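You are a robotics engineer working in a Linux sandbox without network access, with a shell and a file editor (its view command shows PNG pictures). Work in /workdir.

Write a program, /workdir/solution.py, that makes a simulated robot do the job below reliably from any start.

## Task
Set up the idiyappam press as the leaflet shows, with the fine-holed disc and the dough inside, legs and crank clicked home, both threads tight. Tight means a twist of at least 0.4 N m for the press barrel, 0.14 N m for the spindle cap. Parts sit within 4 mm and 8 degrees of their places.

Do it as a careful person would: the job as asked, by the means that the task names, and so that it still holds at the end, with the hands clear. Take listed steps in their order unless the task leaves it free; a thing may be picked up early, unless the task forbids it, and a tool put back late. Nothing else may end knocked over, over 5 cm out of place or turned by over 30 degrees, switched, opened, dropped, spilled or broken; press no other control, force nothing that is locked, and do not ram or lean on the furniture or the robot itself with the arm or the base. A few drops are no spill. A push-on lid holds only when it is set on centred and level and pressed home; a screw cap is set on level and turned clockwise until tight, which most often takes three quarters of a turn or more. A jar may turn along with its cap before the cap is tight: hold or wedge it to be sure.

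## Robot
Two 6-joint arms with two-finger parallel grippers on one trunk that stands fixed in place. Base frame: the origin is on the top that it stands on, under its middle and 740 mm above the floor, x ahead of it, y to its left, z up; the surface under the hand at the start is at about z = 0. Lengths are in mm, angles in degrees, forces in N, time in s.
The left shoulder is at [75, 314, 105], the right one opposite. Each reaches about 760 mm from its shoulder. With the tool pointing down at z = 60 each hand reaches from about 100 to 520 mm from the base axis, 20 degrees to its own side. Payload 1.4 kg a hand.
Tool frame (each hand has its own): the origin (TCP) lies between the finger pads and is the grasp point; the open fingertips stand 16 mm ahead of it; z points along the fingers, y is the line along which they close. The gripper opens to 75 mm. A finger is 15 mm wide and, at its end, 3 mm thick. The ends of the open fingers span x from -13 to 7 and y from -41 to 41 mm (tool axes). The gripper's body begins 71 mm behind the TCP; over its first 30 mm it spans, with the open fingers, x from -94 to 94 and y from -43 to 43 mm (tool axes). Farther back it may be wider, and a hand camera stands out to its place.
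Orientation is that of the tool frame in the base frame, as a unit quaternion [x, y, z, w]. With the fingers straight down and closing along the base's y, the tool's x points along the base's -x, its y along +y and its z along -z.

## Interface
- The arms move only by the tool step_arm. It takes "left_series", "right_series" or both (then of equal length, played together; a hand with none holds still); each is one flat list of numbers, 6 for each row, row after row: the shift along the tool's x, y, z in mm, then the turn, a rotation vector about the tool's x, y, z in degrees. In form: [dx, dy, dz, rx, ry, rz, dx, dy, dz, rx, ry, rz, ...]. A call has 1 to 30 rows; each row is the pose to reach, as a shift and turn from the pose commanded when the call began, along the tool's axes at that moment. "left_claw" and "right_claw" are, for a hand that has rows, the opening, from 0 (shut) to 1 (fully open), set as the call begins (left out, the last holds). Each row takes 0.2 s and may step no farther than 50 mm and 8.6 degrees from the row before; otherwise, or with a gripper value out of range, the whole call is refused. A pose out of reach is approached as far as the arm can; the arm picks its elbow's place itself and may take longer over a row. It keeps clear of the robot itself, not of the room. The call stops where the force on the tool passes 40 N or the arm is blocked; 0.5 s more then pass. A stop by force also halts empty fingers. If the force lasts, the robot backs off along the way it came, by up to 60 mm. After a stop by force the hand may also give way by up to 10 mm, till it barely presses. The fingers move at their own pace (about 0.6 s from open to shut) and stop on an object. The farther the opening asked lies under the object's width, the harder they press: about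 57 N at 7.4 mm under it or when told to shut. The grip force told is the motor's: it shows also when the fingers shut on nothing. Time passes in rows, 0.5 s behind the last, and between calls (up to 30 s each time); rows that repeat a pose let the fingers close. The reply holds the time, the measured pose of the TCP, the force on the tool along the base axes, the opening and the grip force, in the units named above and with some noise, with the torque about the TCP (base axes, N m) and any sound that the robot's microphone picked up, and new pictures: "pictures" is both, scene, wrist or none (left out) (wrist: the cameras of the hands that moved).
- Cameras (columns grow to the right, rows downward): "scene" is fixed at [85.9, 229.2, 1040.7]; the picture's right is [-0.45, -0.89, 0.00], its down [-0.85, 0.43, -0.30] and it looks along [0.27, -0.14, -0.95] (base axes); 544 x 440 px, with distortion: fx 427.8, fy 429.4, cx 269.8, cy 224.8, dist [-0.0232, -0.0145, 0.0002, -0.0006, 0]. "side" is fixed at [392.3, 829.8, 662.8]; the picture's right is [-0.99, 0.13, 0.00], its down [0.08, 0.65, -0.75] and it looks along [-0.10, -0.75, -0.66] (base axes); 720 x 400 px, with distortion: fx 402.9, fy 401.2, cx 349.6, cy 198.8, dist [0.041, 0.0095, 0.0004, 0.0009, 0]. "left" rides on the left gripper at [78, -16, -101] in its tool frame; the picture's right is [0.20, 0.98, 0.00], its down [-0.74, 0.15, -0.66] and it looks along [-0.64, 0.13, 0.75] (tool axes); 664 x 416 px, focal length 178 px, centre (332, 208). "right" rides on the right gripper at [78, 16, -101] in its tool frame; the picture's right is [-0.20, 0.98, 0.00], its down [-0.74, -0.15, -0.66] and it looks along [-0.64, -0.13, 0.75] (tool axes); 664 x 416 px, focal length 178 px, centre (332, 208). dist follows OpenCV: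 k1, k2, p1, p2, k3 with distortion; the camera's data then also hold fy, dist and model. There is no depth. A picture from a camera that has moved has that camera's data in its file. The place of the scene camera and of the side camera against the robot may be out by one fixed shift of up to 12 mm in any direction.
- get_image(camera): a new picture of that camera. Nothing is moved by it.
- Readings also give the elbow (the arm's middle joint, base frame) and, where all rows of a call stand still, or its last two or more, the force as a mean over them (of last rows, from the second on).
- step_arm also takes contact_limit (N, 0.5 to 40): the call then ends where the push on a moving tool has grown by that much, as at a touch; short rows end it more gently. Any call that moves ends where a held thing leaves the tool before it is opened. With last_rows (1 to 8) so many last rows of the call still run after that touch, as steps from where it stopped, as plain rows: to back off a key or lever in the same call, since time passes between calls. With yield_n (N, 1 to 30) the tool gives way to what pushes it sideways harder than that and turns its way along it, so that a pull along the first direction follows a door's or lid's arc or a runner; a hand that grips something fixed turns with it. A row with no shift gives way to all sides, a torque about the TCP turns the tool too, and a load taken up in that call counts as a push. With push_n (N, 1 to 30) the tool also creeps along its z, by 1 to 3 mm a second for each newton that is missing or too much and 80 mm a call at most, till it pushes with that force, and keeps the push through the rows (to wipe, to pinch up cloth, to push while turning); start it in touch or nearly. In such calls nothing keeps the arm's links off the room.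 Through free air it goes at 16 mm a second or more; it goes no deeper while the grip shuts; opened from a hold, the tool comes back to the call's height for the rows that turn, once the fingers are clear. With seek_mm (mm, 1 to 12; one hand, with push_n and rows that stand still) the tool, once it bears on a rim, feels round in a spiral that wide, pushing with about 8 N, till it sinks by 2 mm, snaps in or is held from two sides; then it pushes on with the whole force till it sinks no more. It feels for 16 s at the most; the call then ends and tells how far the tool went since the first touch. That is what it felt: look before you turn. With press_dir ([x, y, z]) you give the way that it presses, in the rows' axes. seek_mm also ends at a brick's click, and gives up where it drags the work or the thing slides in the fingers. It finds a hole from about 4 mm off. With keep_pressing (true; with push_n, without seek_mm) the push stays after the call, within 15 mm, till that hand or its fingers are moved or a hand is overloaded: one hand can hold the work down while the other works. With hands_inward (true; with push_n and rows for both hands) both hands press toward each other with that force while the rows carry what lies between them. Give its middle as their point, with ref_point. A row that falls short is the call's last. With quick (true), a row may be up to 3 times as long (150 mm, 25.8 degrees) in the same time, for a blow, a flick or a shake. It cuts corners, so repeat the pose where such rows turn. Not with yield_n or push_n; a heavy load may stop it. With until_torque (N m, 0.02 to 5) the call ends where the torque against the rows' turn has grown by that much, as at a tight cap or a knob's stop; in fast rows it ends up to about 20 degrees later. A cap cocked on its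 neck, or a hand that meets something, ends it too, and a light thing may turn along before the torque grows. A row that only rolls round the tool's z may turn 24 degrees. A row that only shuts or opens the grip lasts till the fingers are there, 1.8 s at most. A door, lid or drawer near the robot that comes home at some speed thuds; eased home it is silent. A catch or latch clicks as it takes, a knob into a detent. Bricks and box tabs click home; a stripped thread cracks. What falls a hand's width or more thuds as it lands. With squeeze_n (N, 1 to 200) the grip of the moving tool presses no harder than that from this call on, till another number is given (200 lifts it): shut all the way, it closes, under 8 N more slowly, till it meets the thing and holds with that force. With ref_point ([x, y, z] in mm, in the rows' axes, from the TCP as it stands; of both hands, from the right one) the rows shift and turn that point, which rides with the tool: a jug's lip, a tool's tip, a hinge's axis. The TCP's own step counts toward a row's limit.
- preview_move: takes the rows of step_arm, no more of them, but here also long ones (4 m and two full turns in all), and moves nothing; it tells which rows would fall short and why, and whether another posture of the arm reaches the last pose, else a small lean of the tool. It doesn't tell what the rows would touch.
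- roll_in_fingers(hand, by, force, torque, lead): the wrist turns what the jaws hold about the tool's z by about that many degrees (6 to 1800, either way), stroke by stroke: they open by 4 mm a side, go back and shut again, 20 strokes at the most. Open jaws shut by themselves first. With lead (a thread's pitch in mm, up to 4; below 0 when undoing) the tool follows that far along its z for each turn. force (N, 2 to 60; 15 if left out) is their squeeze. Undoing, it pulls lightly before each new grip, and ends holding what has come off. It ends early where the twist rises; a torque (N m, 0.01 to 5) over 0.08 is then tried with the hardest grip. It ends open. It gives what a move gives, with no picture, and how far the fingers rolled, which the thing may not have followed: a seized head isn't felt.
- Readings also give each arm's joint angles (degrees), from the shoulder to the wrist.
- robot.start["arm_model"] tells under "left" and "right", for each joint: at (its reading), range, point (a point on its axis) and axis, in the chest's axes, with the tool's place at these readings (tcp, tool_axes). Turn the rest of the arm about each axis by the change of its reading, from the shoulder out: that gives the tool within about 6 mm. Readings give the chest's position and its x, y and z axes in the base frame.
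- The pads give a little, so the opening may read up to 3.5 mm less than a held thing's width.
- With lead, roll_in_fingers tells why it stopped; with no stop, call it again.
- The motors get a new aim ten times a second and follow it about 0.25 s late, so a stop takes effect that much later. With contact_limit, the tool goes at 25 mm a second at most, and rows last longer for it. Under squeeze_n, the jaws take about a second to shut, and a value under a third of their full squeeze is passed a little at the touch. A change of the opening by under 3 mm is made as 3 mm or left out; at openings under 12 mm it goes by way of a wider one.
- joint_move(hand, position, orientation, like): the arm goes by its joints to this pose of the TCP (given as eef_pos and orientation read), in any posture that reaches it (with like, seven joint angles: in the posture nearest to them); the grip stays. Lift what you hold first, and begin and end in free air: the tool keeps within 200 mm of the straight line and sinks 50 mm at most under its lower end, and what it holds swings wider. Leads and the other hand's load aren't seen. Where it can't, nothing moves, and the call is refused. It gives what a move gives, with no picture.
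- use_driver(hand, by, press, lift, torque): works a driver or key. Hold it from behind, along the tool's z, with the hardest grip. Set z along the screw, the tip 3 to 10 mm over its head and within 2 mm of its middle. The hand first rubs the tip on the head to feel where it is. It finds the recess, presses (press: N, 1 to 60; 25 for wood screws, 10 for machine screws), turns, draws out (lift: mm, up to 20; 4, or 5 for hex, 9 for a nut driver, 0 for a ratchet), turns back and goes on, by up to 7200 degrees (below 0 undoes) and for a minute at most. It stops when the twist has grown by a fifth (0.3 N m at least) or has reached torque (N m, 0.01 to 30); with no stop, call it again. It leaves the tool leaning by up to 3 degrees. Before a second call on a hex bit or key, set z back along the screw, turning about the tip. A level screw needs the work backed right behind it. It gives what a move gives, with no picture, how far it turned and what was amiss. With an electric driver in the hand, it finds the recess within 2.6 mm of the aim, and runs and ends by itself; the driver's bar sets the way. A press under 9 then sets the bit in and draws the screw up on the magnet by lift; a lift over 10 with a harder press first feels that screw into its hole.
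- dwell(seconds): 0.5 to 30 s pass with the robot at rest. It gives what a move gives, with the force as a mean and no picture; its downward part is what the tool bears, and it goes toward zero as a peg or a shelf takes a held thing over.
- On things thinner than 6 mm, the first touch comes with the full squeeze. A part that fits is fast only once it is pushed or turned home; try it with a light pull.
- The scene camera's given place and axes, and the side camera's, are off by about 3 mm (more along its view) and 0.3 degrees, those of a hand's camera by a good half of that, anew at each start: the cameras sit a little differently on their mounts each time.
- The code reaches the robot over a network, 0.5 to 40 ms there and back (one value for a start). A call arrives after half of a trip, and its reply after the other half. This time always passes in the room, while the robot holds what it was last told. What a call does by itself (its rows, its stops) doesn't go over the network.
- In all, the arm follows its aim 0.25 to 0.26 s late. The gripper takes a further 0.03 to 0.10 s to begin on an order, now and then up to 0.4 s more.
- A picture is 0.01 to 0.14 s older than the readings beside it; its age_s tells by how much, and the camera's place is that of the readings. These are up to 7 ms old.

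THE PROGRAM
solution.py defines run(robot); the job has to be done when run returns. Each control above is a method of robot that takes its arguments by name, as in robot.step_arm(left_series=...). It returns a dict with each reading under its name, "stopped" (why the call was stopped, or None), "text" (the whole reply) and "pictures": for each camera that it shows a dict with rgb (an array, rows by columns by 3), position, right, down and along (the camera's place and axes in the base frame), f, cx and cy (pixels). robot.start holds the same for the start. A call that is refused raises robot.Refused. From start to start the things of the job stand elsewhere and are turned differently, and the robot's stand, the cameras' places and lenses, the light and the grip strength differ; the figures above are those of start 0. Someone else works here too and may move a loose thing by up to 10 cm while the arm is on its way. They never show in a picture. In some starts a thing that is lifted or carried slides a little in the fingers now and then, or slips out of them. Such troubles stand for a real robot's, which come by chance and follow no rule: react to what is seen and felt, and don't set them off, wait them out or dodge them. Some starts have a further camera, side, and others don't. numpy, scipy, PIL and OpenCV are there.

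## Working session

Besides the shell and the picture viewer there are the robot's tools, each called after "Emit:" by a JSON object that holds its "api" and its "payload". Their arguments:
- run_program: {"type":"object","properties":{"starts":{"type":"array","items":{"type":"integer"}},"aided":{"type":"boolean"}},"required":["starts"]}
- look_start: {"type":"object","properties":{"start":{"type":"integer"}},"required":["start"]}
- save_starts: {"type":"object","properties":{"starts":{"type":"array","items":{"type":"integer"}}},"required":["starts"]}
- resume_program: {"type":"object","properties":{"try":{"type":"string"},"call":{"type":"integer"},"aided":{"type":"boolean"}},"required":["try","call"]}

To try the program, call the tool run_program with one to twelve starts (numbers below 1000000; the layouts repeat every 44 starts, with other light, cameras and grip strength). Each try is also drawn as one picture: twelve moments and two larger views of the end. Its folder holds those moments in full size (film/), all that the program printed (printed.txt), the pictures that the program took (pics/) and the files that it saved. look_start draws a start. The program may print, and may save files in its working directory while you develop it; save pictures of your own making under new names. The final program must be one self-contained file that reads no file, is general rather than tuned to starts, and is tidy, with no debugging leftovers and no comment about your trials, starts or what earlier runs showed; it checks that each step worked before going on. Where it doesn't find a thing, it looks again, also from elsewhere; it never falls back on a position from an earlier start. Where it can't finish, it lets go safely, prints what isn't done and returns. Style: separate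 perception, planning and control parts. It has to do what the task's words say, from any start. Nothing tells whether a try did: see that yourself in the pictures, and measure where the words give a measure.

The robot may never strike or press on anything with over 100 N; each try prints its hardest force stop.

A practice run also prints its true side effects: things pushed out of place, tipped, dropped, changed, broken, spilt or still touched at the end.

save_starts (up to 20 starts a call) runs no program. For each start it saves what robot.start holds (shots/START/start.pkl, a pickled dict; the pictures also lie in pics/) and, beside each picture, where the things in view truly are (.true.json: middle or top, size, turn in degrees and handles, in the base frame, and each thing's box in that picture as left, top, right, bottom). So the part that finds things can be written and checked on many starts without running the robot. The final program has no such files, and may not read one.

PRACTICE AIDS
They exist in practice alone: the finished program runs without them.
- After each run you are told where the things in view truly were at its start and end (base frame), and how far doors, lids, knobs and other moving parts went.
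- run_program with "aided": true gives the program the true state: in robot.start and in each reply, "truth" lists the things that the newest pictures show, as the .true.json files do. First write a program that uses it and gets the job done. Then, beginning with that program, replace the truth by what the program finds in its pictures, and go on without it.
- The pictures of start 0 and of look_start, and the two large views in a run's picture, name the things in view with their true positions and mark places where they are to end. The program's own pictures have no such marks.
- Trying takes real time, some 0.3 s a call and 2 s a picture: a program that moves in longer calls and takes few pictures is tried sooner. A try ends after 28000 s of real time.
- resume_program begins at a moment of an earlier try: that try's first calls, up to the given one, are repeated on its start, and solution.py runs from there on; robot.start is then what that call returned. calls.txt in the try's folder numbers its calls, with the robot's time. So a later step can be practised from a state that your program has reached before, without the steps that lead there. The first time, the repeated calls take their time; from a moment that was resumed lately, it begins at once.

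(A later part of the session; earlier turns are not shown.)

Emit:
{"api": "run_program", "payload": {"starts": [907,914,931,939,941,947,954,962]}}

```text
start 907: the program ran to its end; ended at 1195 s after 725 calls; force stops 0; side effects: none; picture: runs/057_start907/film.png
truly, at the start (base frame, mm): round press board middle [437.0, 289.0, 10.0], turned -139.0 degrees; noodle dish middle [675.0, 608.0, 14.0], turned -152.0 degrees; three-cornered bracket middle [543.0, 531.0, 15.0], turned -152.0 degrees; fine-holed disc middle [195.0, 182.0, 16.0], turned -137.0 degrees; rice dough roll middle [320.0, 176.0, 31.0], turned -137.0 degrees; brass piston middle [260.0, 126.0, 16.0], turned -137.0 degrees; press leg middle [757.0, 495.0, 54.0], turned -152.0 degrees; press leg middle [709.0, 469.0, 54.0], turned -152.0 degrees; press leg middle [660.0, 444.0, 54.0], turned -152.0 degrees; press barrel middle [360.0, 97.0, 44.0], turned -137.0 degrees; spindle cap middle [277.0, 20.0, 39.0], turned -137.0 degrees; press crank middle [181.0, 54.0, 23.0], turned -137.0 degrees; dark tray middle [241.0, 102.0, 7.0], turned -137.0 degrees; star-holed disc middle [253.0, 236.0, 16.0], turned -137.0 degrees; slotted disc middle [136.0, 128.0, 16.0], turned -137.0 degrees
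truly, at the end (base frame, mm): round press board middle [436.0, 288.0, 10.0], turned -145.0 degrees; noodle dish middle [435.0, 288.0, 30.0], turned 141.0 degrees; three-cornered bracket middle [445.0, 276.0, 101.0], turned -146.0 degrees; fine-holed disc middle [436.0, 289.0, 97.0], turned -131.0 degrees; rice dough roll middle [435.0, 288.0, 126.0], turned -113.0 degrees; brass piston middle [437.0, 289.0, 165.0], turned -112.0 degrees; press leg middle [375.0, 283.0, 54.0], turned 147.0 degrees; press leg middle [462.0, 345.0, 54.0], turned -131.0 degrees; press leg middle [472.0, 238.0, 54.0], turned -160.0 degrees; press barrel middle [418.0, 277.0, 139.0], turned -149.0 degrees; spindle cap middle [436.0, 288.0, 204.0], turned -86.0 degrees; press crank middle [414.0, 273.0, 246.0], turned -146.0 degrees; dark tray middle [241.0, 102.0, 7.0], turned -137.0 degrees; star-holed disc middle [253.0, 236.0, 16.0], turned -137.0 degrees; slotted disc middle [136.0, 128.0, 16.0], turned -137.0 degrees
Setback (set in the dish): the dish sits off its place
The press is set up.

start 914: the program ran to its end; ended at 1106 s after 663 calls; force stops 0; side effects: none; picture: runs/057_start914/film.png
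truly, at the start (base frame, mm): round press board middle [363.0, 68.0, 10.0], turned -85.0 degrees; noodle dish middle [312.0, 451.0, 14.0], turned -95.0 degrees; three-cornered bracket middle [305.0, 298.0, 15.0], turned -95.0 degrees; fine-holed disc middle [255.0, -172.0, 16.0], turned -98.0 degrees; rice dough roll middle [356.0, -97.0, 31.0], turned -98.0 degrees; brass piston middle [340.0, -174.0, 16.0], turned -98.0 degrees; press leg middle [451.0, 460.0, 54.0], turned -95.0 degrees; press leg middle [447.0, 405.0, 54.0], turned -95.0 degrees; press leg middle [442.0, 350.0, 54.0], turned -95.0 degrees; press barrel middle [437.0, -133.0, 44.0], turned -98.0 degrees; spindle cap middle [421.0, -246.0, 39.0], turned -98.0 degrees; press crank middle [325.0, -280.0, 23.0], turned -98.0 degrees; dark tray middle [345.0, 363.0, 10.0], turned -95.0 degrees; dark tray middle [341.0, -204.0, 7.0], turned -98.0 degrees; slotted disc middle [244.0, -251.0, 16.0], turned -98.0 degrees; star-holed disc middle [266.0, -93.0, 16.0], turned -98.0 degrees
truly, at the end (base frame, mm): round press board middle [362.0, 71.0, 10.0], turned -89.0 degrees; noodle dish middle [361.0, 72.0, 30.0], turned 134.0 degrees; three-cornered bracket middle [377.0, 71.0, 101.0], turned -90.0 degrees; fine-holed disc middle [361.0, 71.0, 97.0], turned -85.0 degrees; rice dough roll middle [361.0, 71.0, 126.0], turned -82.0 degrees; brass piston middle [362.0, 72.0, 165.0], turned -55.0 degrees; press leg middle [330.0, 124.0, 54.0], turned -154.0 degrees; press leg middle [331.0, 16.0, 54.0], turned -160.0 degrees; press leg middle [424.0, 72.0, 54.0], turned -137.0 degrees; press barrel middle [360.0, 50.0, 139.0], turned -93.0 degrees; spindle cap middle [361.0, 71.0, 204.0], turned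 -56.0 degrees; press crank middle [362.0, 44.0, 246.0], turned -88.0 degrees; slotted disc middle [244.0, -251.0, 16.0], turned -98.0 degrees; dark tray middle [345.0, 363.0, 10.0], turned -95.0 degrees; dark tray middle [341.0, -204.0, 7.0], turned -98.0 degrees
The press is set up.

start 931: the program ran to its end; ended at 1275 s after 761 calls; force stops 0; side effects: none; picture: runs/057_start931/film.png
truly, at the start (base frame, mm): round press board middle [357.0, 170.0, 10.0], turned -90.0 degrees; noodle dish middle [287.0, 530.0, 14.0], turned -81.0 degrees; three-cornered bracket middle [317.0, 380.0, 15.0], turned -81.0 degrees; fine-holed disc middle [263.0, -79.0, 16.0], turned -94.0 degrees; rice dough roll middle [359.0, 2.0, 31.0], turned -94.0 degrees; brass piston middle [349.0, -75.0, 16.0], turned -94.0 degrees; press leg middle [420.0, 572.0, 54.0], turned -81.0 degrees; press leg middle [429.0, 518.0, 54.0], turned -81.0 degrees; press leg middle [438.0, 463.0, 54.0], turned -81.0 degrees; press barrel middle [442.0, -28.0, 44.0], turned -94.0 degrees; spindle cap middle [434.0, -142.0, 39.0], turned -94.0 degrees; press crank middle [341.0, -182.0, 23.0], turned -94.0 degrees; slotted disc middle [257.0, -159.0, 16.0], turned -94.0 degrees; dark tray middle [351.0, -106.0, 7.0], turned -94.0 degrees; dark tray middle [340.0, 452.0, 10.0], turned -81.0 degrees; star-holed disc middle [269.0, 1.0, 16.0], turned -94.0 degrees
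truly, at the end (base frame, mm): round press board middle [355.0, 172.0, 10.0], turned -94.0 degrees; noodle dish middle [355.0, 172.0, 30.0], turned -150.0 degrees; three-cornered bracket middle [370.0, 170.0, 101.0], turned -95.0 degrees; fine-holed disc middle [354.0, 172.0, 97.0], turned -61.0 degrees; rice dough roll middle [353.0, 171.0, 126.0], turned -76.0 degrees; brass piston middle [354.0, 172.0, 165.0], turned -67.0 degrees; press leg middle [417.0, 167.0, 54.0], turned -156.0 degrees; press leg middle [328.0, 228.0, 54.0], turned -131.0 degrees; press leg middle [320.0, 121.0, 54.0], turned -142.0 degrees; press barrel middle [352.0, 151.0, 139.0], turned -99.0 degrees; spindle cap middle [355.0, 172.0, 204.0], turned -85.0 degrees; press crank middle [353.0, 145.0, 246.0], turned -94.0 degrees; dark tray middle [340.0, 452.0, 10.0], turned -81.0 degrees
Setback (set in the dish): the dish sits off its place
Setback (set in the crank): the crank is not where it was
The press is set up.

start 939: the program ran to its end; ended at 1154 s after 704 calls; force stops 0; side effects: none; picture: runs/057_start939/film.png
truly, at the start (base frame, mm): round press board middle [305.0, 164.0, 10.0], turned -84.0 degrees; noodle dish middle [280.0, 542.0, 14.0], turned -78.0 degrees; three-cornered bracket middle [318.0, 394.0, 15.0], turned -78.0 degrees; fine-holed disc middle [249.0, -81.0, 16.0], turned -97.0 degrees; rice dough roll middle [350.0, -5.0, 31.0], turned -97.0 degrees; brass piston middle [335.0, -81.0, 16.0], turned -97.0 degrees; press leg middle [410.0, 592.0, 54.0], turned -78.0 degrees; press leg middle [422.0, 538.0, 54.0], turned -78.0 degrees; press leg middle [434.0, 484.0, 54.0], turned -78.0 degrees; press barrel middle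 [431.0, -40.0, 44.0], turned -97.0 degrees; spindle cap middle [417.0, -152.0, 39.0], turned -97.0 degrees; press crank middle [321.0, -188.0, 23.0], turned -97.0 degrees; dark tray middle [337.0, 468.0, 10.0], turned -78.0 degrees; dark tray middle [336.0, -112.0, 7.0], turned -97.0 degrees; slotted disc middle [239.0, -160.0, 16.0], turned -97.0 degrees; press leaflet middle [615.0, 170.0, 133.0], turned -90.0 degrees
truly, at the end (base frame, mm): round press board middle [306.0, 166.0, 10.0], turned -86.0 degrees; noodle dish middle [308.0, 167.0, 30.0], turned -128.0 degrees; three-cornered bracket middle [321.0, 167.0, 101.0], turned -87.0 degrees; fine-holed disc middle [305.0, 165.0, 97.0], turned -69.0 degrees; rice dough roll middle [305.0, 165.0, 126.0], turned -84.0 degrees; brass piston middle [305.0, 167.0, 165.0], turned -73.0 degrees; press leg middle [368.0, 170.0, 54.0], turned -129.0 degrees; press leg middle [278.0, 110.0, 54.0], turned -160.0 degrees; press leg middle [271.0, 218.0, 54.0], turned -129.0 degrees; press barrel middle [305.0, 145.0, 139.0], turned -91.0 degrees; spindle cap middle [306.0, 166.0, 204.0], turned -91.0 degrees; press crank middle [307.0, 139.0, 246.0], turned -86.0 degrees; dark tray middle [337.0, 468.0, 10.0], turned -78.0 degrees
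Setback (set in the dish): the dish is not where it was
The press is set up.

start 941: the program ran to its end; ended at 1036 s after 649 calls; force stops 0; side effects: none; picture: runs/057_start941/film.png
truly, at the start (base frame, mm): round press board middle [337.0, 162.0, 10.0], turned -84.0 degrees; noodle dish middle [292.0, 509.0, 14.0], turned -85.0 degrees; three-cornered bracket middle [310.0, 357.0, 15.0], turned -85.0 degrees; fine-holed disc middle [245.0, -99.0, 16.0], turned -89.0 degrees; rice dough roll middle [334.0, -11.0, 31.0], turned -89.0 degrees; brass piston middle [330.0, -89.0, 16.0], turned -89.0 degrees; press leg middle [428.0, 540.0, 54.0], turned -85.0 degrees; press leg middle [433.0, 485.0, 54.0], turned -85.0 degrees; press leg middle [437.0, 431.0, 54.0], turned -85.0 degrees; press barrel middle [420.0, -34.0, 44.0], turned -89.0 degrees; spindle cap middle [421.0, -148.0, 39.0], turned -89.0 degrees; press crank middle [331.0, -196.0, 23.0], turned -89.0 degrees; slotted disc middle [246.0, -179.0, 16.0], turned -89.0 degrees; dark tray middle [335.0, -118.0, 7.0], turned -89.0 degrees; dark tray middle [339.0, 428.0, 10.0], turned -85.0 degrees; star-holed disc middle [245.0, -19.0, 16.0], turned -89.0 degrees
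truly, at the end (base frame, mm): round press board middle [335.0, 159.0, 10.0], turned -86.0 degrees; noodle dish middle [335.0, 159.0, 30.0], turned -138.0 degrees; three-cornered bracket middle [350.0, 160.0, 101.0], turned -86.0 degrees; fine-holed disc middle [334.0, 158.0, 97.0], turned -52.0 degrees; rice dough roll middle [335.0, 159.0, 126.0], turned -68.0 degrees; brass piston middle [335.0, 158.0, 165.0], turned -76.0 degrees; press leg middle [397.0, 164.0, 54.0], turned -155.0 degrees; press leg middle [309.0, 103.0, 54.0], turned -150.0 degrees; press leg middle [300.0, 210.0, 54.0], turned -125.0 degrees; press barrel middle [336.0, 137.0, 139.0], turned -86.0 degrees; spindle cap middle [335.0, 159.0, 204.0], turned -80.0 degrees; press crank middle [338.0, 131.0, 246.0], turned -84.0 degrees; dark tray middle [339.0, 428.0, 10.0], turned -85.0 degrees; slotted disc middle [246.0, -179.0, 16.0], turned -89.0 degrees
The press is set up.

start 947: the program ran to its end; ended at 1391 s after 807 calls; force stops 0; side effects: none; picture: runs/057_start947/film.png
truly, at the start (base frame, mm): round press board middle [315.0, -192.0, 10.0], turned -82.0 degrees; noodle dish middle [279.0, 214.0, 14.0], turned -100.0 degrees; three-cornered bracket middle [259.0, 62.0, 15.0], turned -100.0 degrees; fine-holed disc middle [231.0, -439.0, 16.0], turned -96.0 degrees; rice dough roll middle [330.0, -361.0, 31.0], turned -96.0 degrees; brass piston middle [316.0, -438.0, 16.0], turned -96.0 degrees; press leg middle [419.0, 210.0, 54.0], turned -100.0 degrees; press leg middle [409.0, 156.0, 54.0], turned -100.0 degrees; press leg middle [400.0, 101.0, 54.0], turned -100.0 degrees; press barrel middle [412.0, -395.0, 44.0], turned -96.0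 degrees; spindle cap middle [399.0, -508.0, 39.0], turned -96.0 degrees; press crank middle [304.0, -545.0, 23.0], turned -96.0 degrees; slotted disc middle [222.0, -518.0, 16.0], turned -96.0 degrees; dark tray middle [304.0, 123.0, 10.0], turned -100.0 degrees; dark tray middle [318.0, -469.0, 7.0], turned -96.0 degrees; star-holed disc middle [240.0, -359.0, 16.0], turned -96.0 degrees
truly, at the end (base frame, mm): round press board middle [294.0, -207.0, 10.0], turned -96.0 degrees; noodle dish middle [294.0, -205.0, 30.0], turned 109.0 degrees; three-cornered bracket middle [309.0, -209.0, 101.0], turned -97.0 degrees; fine-holed disc middle [293.0, -207.0, 97.0], turned -40.0 degrees; rice dough roll middle [294.0, -207.0, 126.0], turned -62.0 degrees; brass piston middle [294.0, -207.0, 165.0], turned -47.0 degrees; press leg middle [268.0, -150.0, 54.0], turned -157.0 degrees; press leg middle [257.0, -257.0, 54.0], turned -172.0 degrees; press leg middle [355.0, -213.0, 54.0], turned -142.0 degrees; press barrel middle [290.0, -228.0, 139.0], turned -100.0 degrees; spindle cap middle [294.0, -207.0, 204.0], turned -43.0 degrees; press crank middle [291.0, -234.0, 246.0], turned -96.0 degrees; slotted disc middle [222.0, -518.0, 16.0], turned -96.0 degrees; star-holed disc middle [240.0, -359.0, 16.0], turned -96.0 degrees; dark tray middle [318.0, -469.0, 7.0], turned -96.0 degrees
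Setback (set in leg 2): a pose was out of reach
Setback (set in leg 2): the press is not where it was
The press is set up.

start 954: the program ran to its end; ended at 1592 s after 755 calls; force stops 0; side effects: none; picture: runs/057_start954/film.png
truly, at the start (base frame, mm): round press board middle [329.0, 150.0, 10.0], turned -90.0 degrees; noodle dish middle [278.0, 538.0, 14.0], turned -101.0 degrees; three-cornered bracket middle [254.0, 386.0, 15.0], turned -101.0 degrees; fine-holed disc middle [240.0, -89.0, 16.0], turned -89.0 degrees; rice dough roll middle [328.0, 1.0, 31.0], turned -89.0 degrees; brass piston middle [325.0, -77.0, 16.0], turned -89.0 degrees; press leg middle [417.0, 531.0, 54.0], turned -101.0 degrees; press leg middle [407.0, 477.0, 54.0], turned -101.0 degrees; press leg middle [396.0, 424.0, 54.0], turned -102.0 degrees; press barrel middle [414.0, -21.0, 44.0], turned -89.0 degrees; spindle cap middle [416.0, -135.0, 39.0], turned -89.0 degrees; press crank middle [327.0, -184.0, 23.0], turned -89.0 degrees; dark tray middle [301.0, 447.0, 10.0], turned -101.0 degrees; slotted disc middle [242.0, -169.0, 16.0], turned -89.0 degrees; dark tray middle [330.0, -107.0, 7.0], turned -89.0 degrees; star-holed disc middle [238.0, -9.0, 16.0], turned -89.0 degrees
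truly, at the end (base frame, mm): round press board middle [330.0, 152.0, 10.0], turned -91.0 degrees; noodle dish middle [332.0, 152.0, 30.0], turned -164.0 degrees; three-cornered bracket middle [322.0, 139.0, 101.0], turned 148.0 degrees; fine-holed disc middle [330.0, 152.0, 97.0], turned -55.0 degrees; rice dough roll middle [330.0, 152.0, 126.0], turned -70.0 degrees; brass piston middle [331.0, 152.0, 165.0], turned -62.0 degrees; press leg middle [298.0, 99.0, 54.0], turned -177.0 degrees; press leg middle [300.0, 206.0, 54.0], turned -138.0 degrees; press leg middle [392.0, 151.0, 54.0], turned -134.0 degrees; press barrel middle [328.0, 131.0, 139.0], turned -94.0 degrees; spindle cap middle [316.0, 161.0, 208.0], turned -83.0 degrees; press crank middle [327.0, -184.0, 23.0], turned -89.0 degrees; dark tray middle [301.0, 447.0, 10.0], turned -101.0 degrees; slotted disc middle [242.0, -169.0, 16.0], turned -89.0 degrees
Setback (set in the cap): the cap does not show in its place
Setback (set in the cap): the cap is not to be found
Setback (set in the cap): the cap is not to be found
Setback (set in the cap): the cap is not to be found
Setback (set in the cap): the cap is not to be found
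Setback (set in the cap): the cap is not to be found
Setback (set in the cap): the cap is not to be found
Setback (set in the cap): the cap is not to be found
Not done: set in the cap, screw the cap tight, set in the crank

start 962: the program ran to its end; ended at 1063 s after 659 calls; force stops 0; side effects: none; picture: runs/057_start962/film.png
truly, at the start (base frame, mm): round press board middle [296.0, 123.0, 10.0], turned -93.0 degrees; noodle dish middle [236.0, 479.0, 14.0], turned -82.0 degrees; three-cornered bracket middle [261.0, 328.0, 15.0], turned -82.0 degrees; fine-holed disc middle [215.0, -132.0, 16.0], turned -94.0 degrees; rice dough roll middle [312.0, -51.0, 31.0], turned -94.0 degrees; brass piston middle [301.0, -128.0, 16.0], turned -94.0 degrees; press leg middle [370.0, 517.0, 54.0], turned -82.0 degrees; press leg middle [377.0, 463.0, 54.0], turned -82.0 degrees; press leg middle [385.0, 408.0, 54.0], turned -82.0 degrees; press barrel middle [395.0, -82.0, 44.0], turned -94.0 degrees; spindle cap middle [386.0, -195.0, 39.0], turned -94.0 degrees; press crank middle [293.0, -235.0, 23.0], turned -94.0 degrees; dark tray middle [303.0, -159.0, 7.0], turned -94.0 degrees; dark tray middle [287.0, 400.0, 10.0], turned -82.0 degrees; slotted disc middle [209.0, -212.0, 16.0], turned -94.0 degrees; star-holed disc middle [221.0, -52.0, 16.0], turned -94.0 degrees
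truly, at the end (base frame, mm): round press board middle [295.0, 123.0, 10.0], turned -95.0 degrees; noodle dish middle [296.0, 123.0, 30.0], turned -154.0 degrees; three-cornered bracket middle [311.0, 121.0, 101.0], turned -95.0 degrees; fine-holed disc middle [296.0, 122.0, 97.0], turned -63.0 degrees; rice dough roll middle [296.0, 122.0, 126.0], turned -80.0 degrees; brass piston middle [296.0, 122.0, 165.0], turned -71.0 degrees; press leg middle [269.0, 179.0, 54.0], turned -145.0 degrees; press leg middle [260.0, 72.0, 54.0], turned -153.0 degrees; press barrel middle [292.0, 102.0, 139.0], turned -98.0 degrees; spindle cap middle [295.0, 123.0, 204.0], turned -51.0 degrees; press crank middle [294.0, 96.0, 246.0], turned -93.0 degrees; dark tray middle [287.0, 400.0, 10.0], turned -82.0 degrees; slotted disc middle [209.0, -212.0, 16.0], turned -94.0 degrees
The press is set up.
```

```bash
cd /workdir; ls runs/057_start954 runs/057_start954/film; ls runs/057_start954/pics | grep png | tr '\n' ' ' | cut -c1-2500; echo; grep -n get_image runs/057_start954/calls.txt | awk '{print $1}' | cut -d: -f1 | tr '\n' ' '; head -5 runs/057_start954/calls.txt; cmp solution.py tmp/final_057.py
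```

```text
runs/057_start954:
calls.txt
film
film.png
pics
printed.txt
solution.py

runs/057_start954/film:
00_0s.png
01_50s.png
02_97s.png
03_190s.png
04_307s.png
05_426s.png
06_650s.png
07_834s.png
08_1008s.png
09_1184s.png
10_1370s.png
11_1592s.png
000_left.png 000_right.png 000_scene.png 000_side.png 001_scene.png 008_scene.png 011_left.png 013_left.png 016_left.png 018_left.png 021_left.png 023_left.png 026_left.png 029_left.png 032_left.png 034_left.png 039_right.png 041_right.png 044_right.png 046_right.png 048_right.png 051_right.png 053_right.png 056_right.png 058_right.png 062_right.png 067_left.png 071_left.png 078_left.png 081_left.png 097_left.png 100_left.png 114_left.png 116_left.png 120_left.png 127_left.png 130_left.png 143_left.png 146_left.png 150_left.png 158_left.png 161_left.png 173_left.png 175_left.png 179_left.png 186_left.png 189_left.png 210_left.png 213_left.png 217_left.png 223_left.png 227_left.png 235_left.png 237_left.png 242_left.png 248_left.png 251_left.png 256_left.png 260_left.png 265_left.png 271_left.png 274_left.png 282_left.png 284_left.png 451_left.png 453_left.png 457_left.png 463_left.png 466_left.png 477_left.png 479_left.png 483_left.png 489_left.png 492_left.png 500_left.png 504_left.png 509_left.png 515_left.png 518_left.png 525_left.png 530_left.png 532_left.png 534_left.png 537_left.png 539_left.png 542_left.png 547_right.png 549_right.png 551_right.png 553_right.png 556_right.png 558_right.png 560_scene.png 562_left.png 567_left.png 569_left.png 571_left.png 574_left.png 576_left.png 578_left.png 581_left.png 585_right.png 588_right.png 590_right.png 592_right.png 595_right.png 597_right.png 600_right.png 603_scene.png 605_left.png 609_left.png 611_left.png 614_left.png 617_left.png 619_left.png 621_left.png 623_left.png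 626_left.png 630_right.png 632_right.png 634_right.png 636_right.png 639_right.png 642_right.png 644_right.png 647_right.png 650_scene.png 652_left.png 656_left.png 658_left.png 660_left.png 663_left.png 666_left.png 670_right.png 672_right.png 674_right.png 676_right.png 679_right.png 681_scene.png 683_left.png 687_left.png 689_left.png 691_left.png 695_left.png 697_left.png 700_left.png 704_right.png 706_right.png 708_right.png 710_right.png 713_right.png 715_right.png 717_scene.png 719_left.png 723_left.png 725_left.png 727_left.png 730_left.png 733_left.png 735_left.png 738_left.png 742_right.png 744_right.png 746_right.png 748_right.png 751_right.png 753_right.png 756_right.png 759_scene.png 761_left.png 765_left.png 767_left.png 769_left.png 772_left.png 774_left.png 776_left.png 779_left.png 782_left.png 786_right.png 788_right.png 790_right.png 792_right.png 794_right.png 797_right.png 799_right.png 802_right.png 805_scene.png 8

1 6 8 10 12 14 16 18 20 23 25 27 30 32 34 36 38 40 42 44 46 49 52 56 62 65 79 82 94 96 100 106 109 121 123 127 134 137 148 150 154 160 163 183 185 189 195 198 206 208 212 218 221 226 229 234 240 243 250 252 409 411 415 421 424 434 436 440 446 449 457 460 465 471 474 481 485 487 489 492 494 497 501 503 505 507 510 512 514 516 520 522 524 527 529 531 534 538 540 542 544 547 549 552 555 557 561 563 565 568 570 572 574 577 581 583 585 587 589 592 594 597 600 602 606 608 610 612 615 619 621 623 625 628 630 632 636 638 640 643 645 648 652 654 656 658 661 663 665 667 671 673 675 678 680 682 685 689 691 693 695 698 700 703 706 708 712 714 716 719 721 723 725 728 732 734 736 738 740 743 745 748 751 753 1 0.1 s get_image
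2 12.9 s joint_move
3 16.1 s step_arm
4 16.9 s joint_move
5 20.1 s step_arm
```

View /workdir/runs/057_start954/film.png

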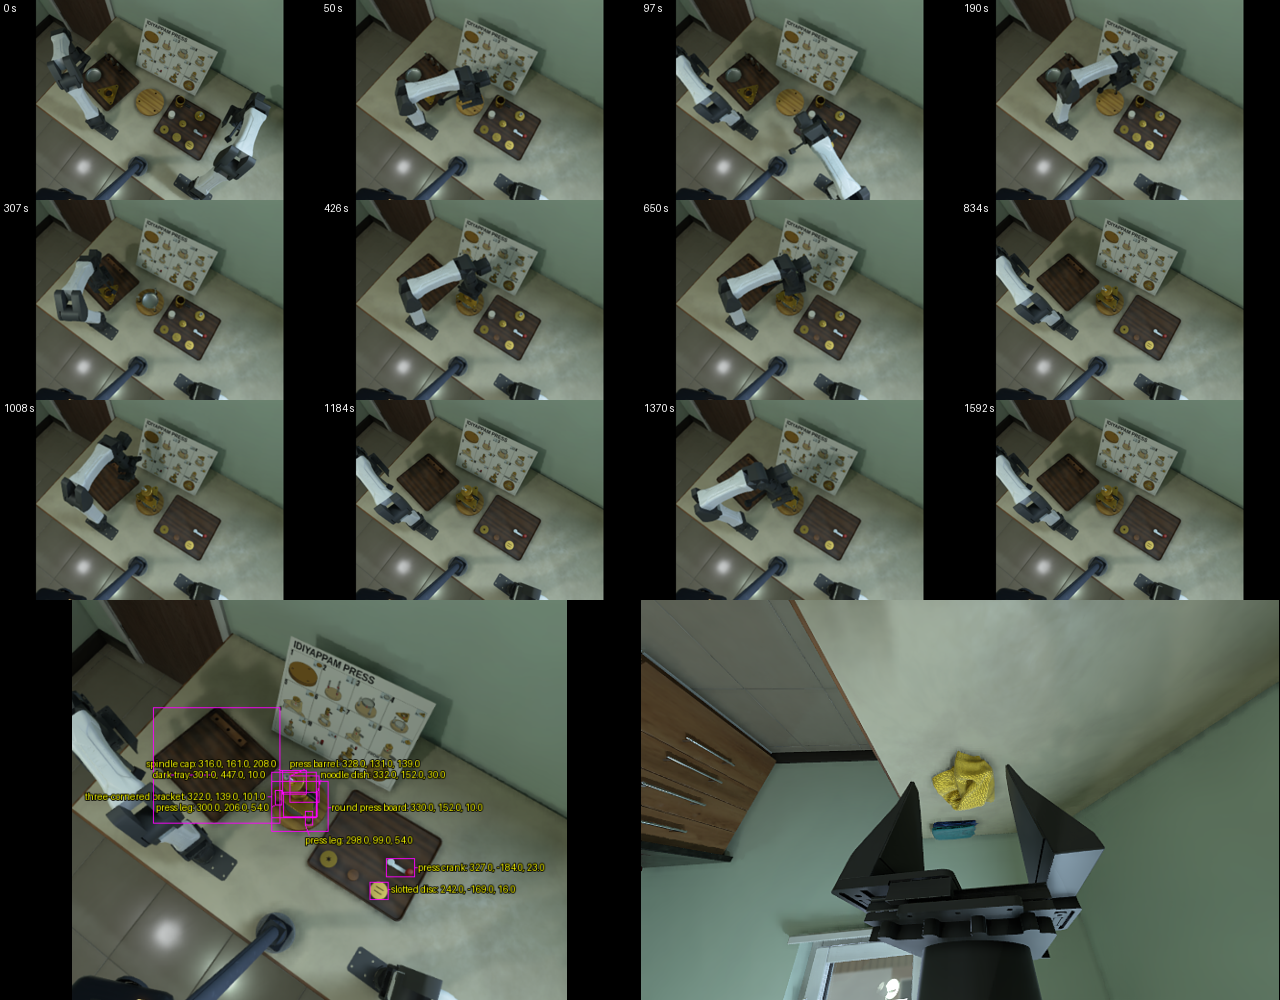

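```bash
cd /workdir; cmp solution.py tmp/final_057.py && echo same; cat runs/057_start954/printed.txt | head -30; ls runs/057_start954/pics | grep png | tail -40 | tr '\n' ' '; sed -n 495,575p runs/057_start954/calls.txt | cut -c1-170
```

```text
same
Setback (set in the cap): the cap does not show in its place
Setback (set in the cap): the cap is not to be found
Setback (set in the cap): the cap is not to be found
Setback (set in the cap): the cap is not to be found
Setback (set in the cap): the cap is not to be found
Setback (set in the cap): the cap is not to be found
Setback (set in the cap): the cap is not to be found
Setback (set in the cap): the cap is not to be found
Not done: set in the cap, screw the cap tight, set in the crank
708_right.png 710_right.png 713_right.png 715_right.png 717_scene.png 719_left.png 723_left.png 725_left.png 727_left.png 730_left.png 733_left.png 735_left.png 738_left.png 742_right.png 744_right.png 746_right.png 748_right.png 751_right.png 753_right.png 756_right.png 759_scene.png 761_left.png 765_left.png 767_left.png 769_left.png 772_left.png 774_left.png 776_left.png 779_left.png 782_left.png 786_right.png 788_right.png 790_right.png 792_right.png 794_right.png 797_right.png 799_right.png 802_right.png 805_scene.png 807_left.png 495 793.5 s step_arm
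496 794.8 s step_arm
497 794.8 s get_image
498 802.0 s step_arm
499 803.1 s step_arm
500 809.4 s step_arm
501 809.4 s get_image
502 811.8 s step_arm
503 811.9 s get_image
504 814.7 s step_arm
505 814.7 s get_image
506 818.2 s step_arm
507 818.2 s get_image
508 822.8 s step_arm
509 824.1 s step_arm
510 824.1 s get_image
511 827.7 s step_arm
512 827.7 s get_image
513 833.5 s step_arm
514 833.5 s get_image
515 868.5 s step_arm
516 868.5 s get_image
517 870.8 s step_arm
518 875.4 s step_arm
519 879.7 s step_arm
520 879.7 s get_image
521 882.3 s step_arm
522 882.4 s get_image
523 886.4 s step_arm
524 886.4 s get_image
525 894.1 s step_arm
526 896.2 s step_arm
527 896.2 s get_image
528 903.0 s step_arm
529 903.0 s get_image
530 906.3 s step_arm
531 906.3 s get_image
532 909.5 s step_arm
533 910.9 s step_arm
534 910.9 s get_image
535 917.8 s step_arm
536 919.0 s step_arm
537 925.3 s step_arm
538 925.3 s get_image
539 927.9 s step_arm
540 928.0 s get_image
541 930.7 s step_arm
542 930.8 s get_image
543 933.6 s step_arm
544 933.6 s get_image
545 939.1 s step_arm
546 940.5 s step_arm
547 940.5 s get_image
548 943.2 s step_arm
549 943.3 s get_image
550 946.1 s step_arm
551 947.4 s step_arm
552 947.4 s get_image
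553 954.3 s step_arm
554 955.0 s step_arm
555 955.0 s get_image
556 989.9 s step_arm
557 990.0 s get_image
558 992.1 s step_arm
559 996.6 s step_arm
560 1000.9 s step_arm
561 1000.9 s get_image
562 1003.6 s step_arm
563 1003.6 s get_image
564 1007.6 s step_arm
565 1007.6 s get_image
566 1015.2 s step_arm
567 1017.3 s step_arm
568 1017.3 s get_image
569 1024.0 s step_arm
570 1024.0 s get_image
571 1026.8 s step_arm
572 1026.9 s get_image
573 1031.2 s step_arm
574 1031.2 s get_image
575 1034.4 s step_arm
```

```bash
cd /workdir; cat src/s80_job.py
```

```text
# ======================================================================================
# The job
# ======================================================================================

ATTEMPTS = 8               # at one step
MOST_TURN = 1700.0         # of a thread before it counts as not taking
HOPS = [np.zeros(3)] * 2 + [polar(1.5, angle) for angle in (0, 180, 90, 270)]    # aims round a goal


class Job:
    """Builds the press step by step, and checks each step."""

    def __init__(self, robot):
        self.body = Body(robot)
        self.arms = []                     # those that have room to work
        self.leaflet, self.bench = None, None
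        self.out = None                    # the arm that is away from its rest
        self.tight = set()                 # the kinds of parts that have been screwed tight
        self.setbacks = collections.Counter()

    # ---- getting about ----

    def space(self, arm):
        return Space.around(self.bench, arm.held) if self.bench else Space.before(self.leaflet)

    def travel(self, arm, tool, gap=None):
        """Takes a hand through free air to a pose; the other one makes way first."""
        if self.out not in (None, arm):
            self.park()
        self.out = arm
        if arm.adrift:
            arm.anchor()
        arm.trim = np.zeros(6)
        hulls = hand_hulls(arm, max(arm.gap, gap or 0))
        if arm.held:
            hulls += Thing(arm.held.kind, arm.grip).hulls()
        corners = route(arm, self.space(arm), hulls, arm.aim, arm.aim_for(tool))
        arm.follow(corners, 28 if arm.held else 45, rest=2, gap=gap)

    def park(self):
        if self.out:
            self.travel(self.out, rest_pose(self.out))
            self.out = None

    # ---- looking over the table ----

    def look_round(self, arm, bench, count):
        views = []
        for tool in survey_poses(arm, self.space(arm), bench.frame, count):
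            self.travel(arm, tool, Arm.OPENING)
            views.append(arm.view())
        self.park()
        return views

    def clear_the_view(self):
        """Learns from the leaflet where the wall is, and takes the arms that have room to their rest."""
        scene = self.body.scene()
        scene.rig.learn_table([scene], grid(((100, -400), (400, 400)), 20.0))
        places = grid(((250, -450), (700, 450)), 8.0)
        self.leaflet = find_leaflet([scene], places, range(-60, 61, 3))[1]
        self.arms = [arm for arm in self.body.arms if has_room(arm, self.leaflet)]
        for arm in self.arms:
            if arm.adrift:
                arm.aim = arm.motors(shifted(arm.tool, 15 * UP))
            self.travel(arm, rest_pose(arm))
            self.out = None

    def survey(self):
        """Finds the things, and by them the errors of the cameras and the arms."""
        self.clear_the_view()
        scene = self.body.scene()
        bench, views = Bench(scene, self.leaflet), []
        for arm in self.arms:
            taken = self.look_round(arm, bench, 20 // len(self.arms) + self.setbacks.total())
            bench.calibrate(arm.rig, taken, scene)
            views += taken
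        rigs = [scene.rig] + [arm.rig for arm in self.arms]
        bench.find_trays_again([scene, *views])
        bench.adjust([scene, *views], (4, 3, 2), rigs)
        bench.find_kit(views)
        bench.adjust([scene, *views], (3, 2, 1.5), rigs)
        bench.choose_disc(views)
        bench.note_stands()
        bench.find_leaflet_again([scene, *views])
        self.bench = bench

    def look_again(self, count):
        views = [view for arm in self.arms
                 for view in self.look_round(arm, self.bench, count // len(self.arms))]
        self.bench.take_stock(views, self.body.scene())

    # ---- taking a part ----

    def take(self, grasp, part):
        """Comes down on a part, looking twice on the way, grips it and lifts it free."""
        arm, how = grasp.arm, grasp.how
        lift = lift_of(self.bench, part)
        self.travel(arm, grasp.on(part, lift), how.opening)
        view = arm.view()
        self.bench.sight_part(view, part)
        self.bench.sight_neighbours(view, part)
        self.bench.misses.append(grasp.on(part))       # till the fingers are known to hold
        for height in np.linspace(lift, 10, 1 + round((lift - 10) / 12))[1:]:
            arm.approach(grasp.on(part, height))
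        self.bench.sight_part(arm.view(), part)
        arm.approach(grasp.on(part, 5))
        miss = arm.settle(grasp.on(part))
        if settled := norm(miss[:2]) < 5 and miss[2] < 3.5:
            arm.set_fingers(0, how.squeeze)
        if not (settled and arm.grips(how.width)):
            raise Setback(f"the fingers miss the {part.kind}")
        self.bench.misses.pop()
        arm.hold(part, how)
        arm.rise(lift)
        arm.check_grip(part.kind, how.width)

    @staticmethod
    def sight_grip(arm, view, doubt=False):
        """Refits the part in the fingers; tells whether it shows there."""
        masks, view.own_hulls = view.own_hulls, gripper_hulls(arm.gap + 2)
        quality, grip = sight_held(view, arm.held.kind, arm.taken, doubt)
        view.own_hulls = masks
        if shows := quality > GLIMPSED + 0.03:
            arm.grip = grip
        arm.held.pose = view.tool @ arm.grip
        return shows

    def put_down(self, arm, end):
        """Brings the held part over a pose, lowers it till it touches, and lets go."""
        def tool(height):
            return shifted(end, height * UP) @ inverse(arm.grip)

        part, lift = arm.held, lift_of(self.bench, Thing(arm.held.kind, end))
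        self.travel(arm, tool(lift))
        view = arm.view()
        self.sight_grip(arm, view)
        self.bench.sight(view, self.bench.trays, np.zeros(6), [part])
        for height in (*np.arange(lift - 5, 6, -5), 3, 0, -2):
            arm.approach(tool(height), arm.grip[:3, 3])
            if arm.foot_height() > end[2, 3] + height + 3.5:
                break
        part.pose = end
        arm.let_go(arm.how.parting)
        arm.rise(lift)

    # ---- setting it in ----

    def aim_in(self, arm, yaw, height):
        """The tool's pose that has the held part upright over its goal, its foot at a height."""
        goal = self.bench.goal(arm.held.kind)
        if arm.held.kind == "bracket":
            yaw += wrap(yaw_of(goal) - yaw, 120)
        return upright((*goal[:2, 3], height), yaw) @ inverse(arm.grip)

    def sight_both(self, arm, doubt):
        """Refits the held part and the press in one picture."""
        arm.check_grip(arm.held.kind, arm.how.width)
        view = arm.view()
        if not self.sight_grip(arm, view, doubt):
            raise Setback(f"the {arm.held.kind} does not show in the fingers")
        self.bench.sight_press(view, [arm.held])

    def set_in(self, arm, yaw):
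        """Brings the held part into its place, lets go, and checks that it is there."""
        part, how = arm.held, HANDLING[arm.held.kind]
        top, tool = how.entry + ABOVE_ENTRY, functools.partial(self.aim_in, arm, yaw)
        for attempt, hop in enumerate(HOPS):
            self.travel(arm, tool(top))
            self.body.heard = ""
            self.sight_both(arm, attempt % 2)
            for height in (10, 5):
                arm.approach(shifted(tool(how.entry + height), hop), arm.grip[:3, 3])
            self.sight_both(arm, attempt % 2)
            if self.lower(arm, lambda height: shifted(tool(height), hop)):
                if part.kind not in CLICKING or self.click(arm, tool(how.home), how.push):
                    break
            arm.rise(top - arm.foot_height())
        else:
            raise Setback(f"the {part.kind} does not go in")
        part.pose = arm.tool @ arm.grip
        self.bench.seat(part)
        arm.let_go(how.parting, ease_off=part.kind not in UNGUIDED)
        arm.rise(max(top - how.let_go, 25))
        self.bench.confirm(arm.view(), part)

    @staticmethod
    def lower(arm, tool):
        """Lowers the held part into the press, pushing where it catches; tells whether it went in."""
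        kind, how = arm.held.kind, HANDLING[arm.held.kind]
        start = how.entry + 5
        for height in np.linspace(start, how.let_go, 1 + int(np.ceil((start - how.let_go) / 6)))[1:]:
            if arm.foot_height() > height + 1.5 or height == how.let_go:
                arm.approach(tool(height), arm.grip[:3, 3])
            level = arm.foot_height()
            for force in range(3, min(how.push, 12) + 1, 3):
                if arm.foot_height() > max(height + 3, level - 2.5):
                    arm.press([tool(level - 2)], force, rest=2)
            if arm.foot_height() > max(height + 5.5, level - 2.5):
                return level < how.inside
        if kind in UNGUIDED:
            miss = arm.settle(tool(how.let_go), arm.grip[:3, 3], 0.8)
            return norm(miss[:2]) < UNGUIDED[kind] and arm.foot_height() < how.inside
        if how.let_go == how.home or kind in THREADS:
            arm.press([tool(how.let_go)], min(how.push, 6), rest=2)
        return arm.foot_height() < how.inside

    def click(self, arm, tool, usual):
        """Pushes harder and harder; tells whether the held part was heard to snap home."""
        with contextlib.suppress(Stopped):
            for force in (10, *np.arange(usual - 6, usual + 7, 3)):
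                if "snap" not in self.body.heard and arm.force[2] < 33:
                    arm.press([tool], force, rest=2)
        return "snap" in self.body.heard

    def look_inside(self, kind):
        """Looks whether a part that is nowhere else has fallen into its place in the press."""
        how, part = HANDLING[kind], Thing(kind, self.bench.goal(kind))
        above = Thing(kind, shifted(part.pose, (how.entry + ABOVE_ENTRY - how.home) * UP))
        grasp = plan_regrip(self.arms, self.bench, above, 0.0)
        self.travel(grasp.arm, grasp.tool(above.place), Arm.OPENING)
        view = grasp.arm.view()
        self.bench.sight_press(view)
        return self.bench.find_inside(view, kind)

    def fit_part(self, kind):
        """Fetches the next part of a kind from wherever it is, and sets it in."""
        parts = [thing for thing in self.bench.loose if thing.kind == kind]
        if self.bench.missing(kind) and (kind == "leg" or not parts) and self.look_inside(kind):
            return
        if not parts:
            raise Setback(f"the {kind} is not to be found")
        part = min(parts, key=lambda thing: (not self.bench.on_board(thing), thing.place[0]))
        if part.fallen:
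            self.relay(part, *plan_righting(self.arms, self.bench, part))
        elif plan := plan_transfer(self.arms, self.bench, part, self.bench.goal(kind)):
            grasp, turn = plan
            self.take(grasp, part)
            self.set_in(grasp.arm, yaw_of(part.pose) + turn)
        else:
            self.relay(part, *plan_relay(self.arms, self.bench, part))

    def relay(self, part, grasp, end):
        """Takes up an awkward part; unless it can go straight in, it is put down to be taken anew."""
        self.take(grasp, part)
        if self.bench.on_board(end):
            self.set_in(grasp.arm, yaw_of(end.pose))
        else:
            self.put_down(grasp.arm, end.pose)
            raise Setback(f"the {part.kind} had to be put down and must be taken anew")

    # ---- screwing ----

    def screw(self, kind):
        """Turns a part clockwise, stroke by stroke, till the twist tells that it is tight."""
        part, how, thread = self.bench.fitted(kind)[0], HANDLING[kind], THREADS[kind]
        grasp = plan_regrip(self.arms, self.bench, part, thread.push, STROKE)
        arm, gauge, turned = grasp.arm, TwistGauge(thread.twist), 0.0
        self.travel(arm, grasp.tool(part.place + 25 * UP), how.opening)
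        self.bench.sight_press(arm.view())
        arm.approach(grasp.tool(part.place + 12 * UP))
        while turned < MOST_TURN:
            for height in (4, 1, 0):
                arm.approach(grasp.tool(part.place + height * UP))
            arm.set_fingers(0)
            arm.check_grip(kind, how.width)
            start = heading_of(arm.tool)
            angle = self.stroke(grasp, part, gauge, turned)
            centre = apply(arm.tool, TIP)
            arm.let_go(how.opening)
            made = wrap(start - heading_of(arm.tool))
            turned += made
            height = max(how.let_go - PITCH * turned / 360, how.home)
            part.pose = upright((*part.place[:2], height), yaw_of(part.pose) - made)
            if gauge.tight:
                break
            arm.go([grasp.tool(part.place + 6 * UP, -back) for back in np.linspace(angle, 0, 7)])
        else:
            raise Setback(f"the {kind} does not get tight")
        self.tight.add(kind)
        arm.rise(25)
        self.bench.sight_screwed(arm.view(), part, centre)

    @staticmethod
    def stroke(grasp, part, gauge, turned):
        """Turns the gripped part by one stroke, more slowly toward the thread's end; gives the angle."""
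        arm, angle = grasp.arm, 0.0
        while angle < STROKE + 10 * gauge.binding and not gauge.tight:
            step = 2.0 if gauge.binding else 8.0 if turned + angle > 850 else 24.0
            push = THREADS[part.kind].push if gauge.binding else 4.5
            foot = np.r_[part.place[:2], apply(arm.tool, TIP)[2] - grasp.how.height]
            tools = [grasp.tool(foot, -ahead) for ahead in np.arange(angle + step, angle, -8)[::-1]]
            arm.press(tools, push, 24.0, rest=2)
            gauge.read(arm.torque[2])
            angle += step
        return angle

    # ---- the order of things ----

    def remaining(self):
        """The steps that are still to do, each as its name and its action."""
        if self.bench is None:
            yield "look over the table", self.survey
        for kind in HOSTS:
            names = ["leg 1", "leg 2", "leg 3"] if kind == "leg" else [f"the {kind}"]
            for name in names[len(self.bench.fitted(kind)) if self.bench else 0:]:
                yield f"set in {name}", functools.partial(self.fit_part, kind)
            if kind in THREADS and kind not in self.tight:
                yield f"screw the {kind} tight", functools.partial(self.screw, kind)

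    def withdraw(self):
        """Puts back what the working hand still holds, and takes the hand out of the way."""
        arm = self.out
        if arm and arm.held and arm.held in self.bench.loose and arm.gap > 0.4:
            arm.held.pose = arm.tool @ arm.grip
            arm.rise(lift_of(self.bench, arm.held))
            self.put_down(arm, arm.source)
        elif arm:
            arm.held = None
            if arm.shut:
                arm.let_go(arm.gap + 15)
            arm.rise(HOVER)
        self.park()

    def work(self):
        """Goes through the steps; after a setback it takes stock of the table before it goes on."""
        upset = False
        while step := next(self.remaining(), None):
            name, action = step
            try:
                if upset:
                    self.withdraw()
                    if self.bench:
                        self.look_again(10 + 2 * (self.setbacks[name] % 4))
                else:
                    action()
                upset = False
            except (Setback, np.linalg.LinAlgError) as setback:
                print(f"Setback ({name}): {setback}")
                upset = True
                self.setbacks[name] += 1
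                if self.setbacks[name] == ATTEMPTS:
                    return
        self.park()


def run(robot):
    job = Job(robot)
    try:
        job.work()
    except Exception as error:
        print(f"Broken off: {error!r}")
    for _ in range(3):
        with contextlib.suppress(Setback):
            job.withdraw()
    undone = [name for name, _ in job.remaining()]
    print("Not done: " + ", ".join(undone) if undone else "The press is set up.")
```

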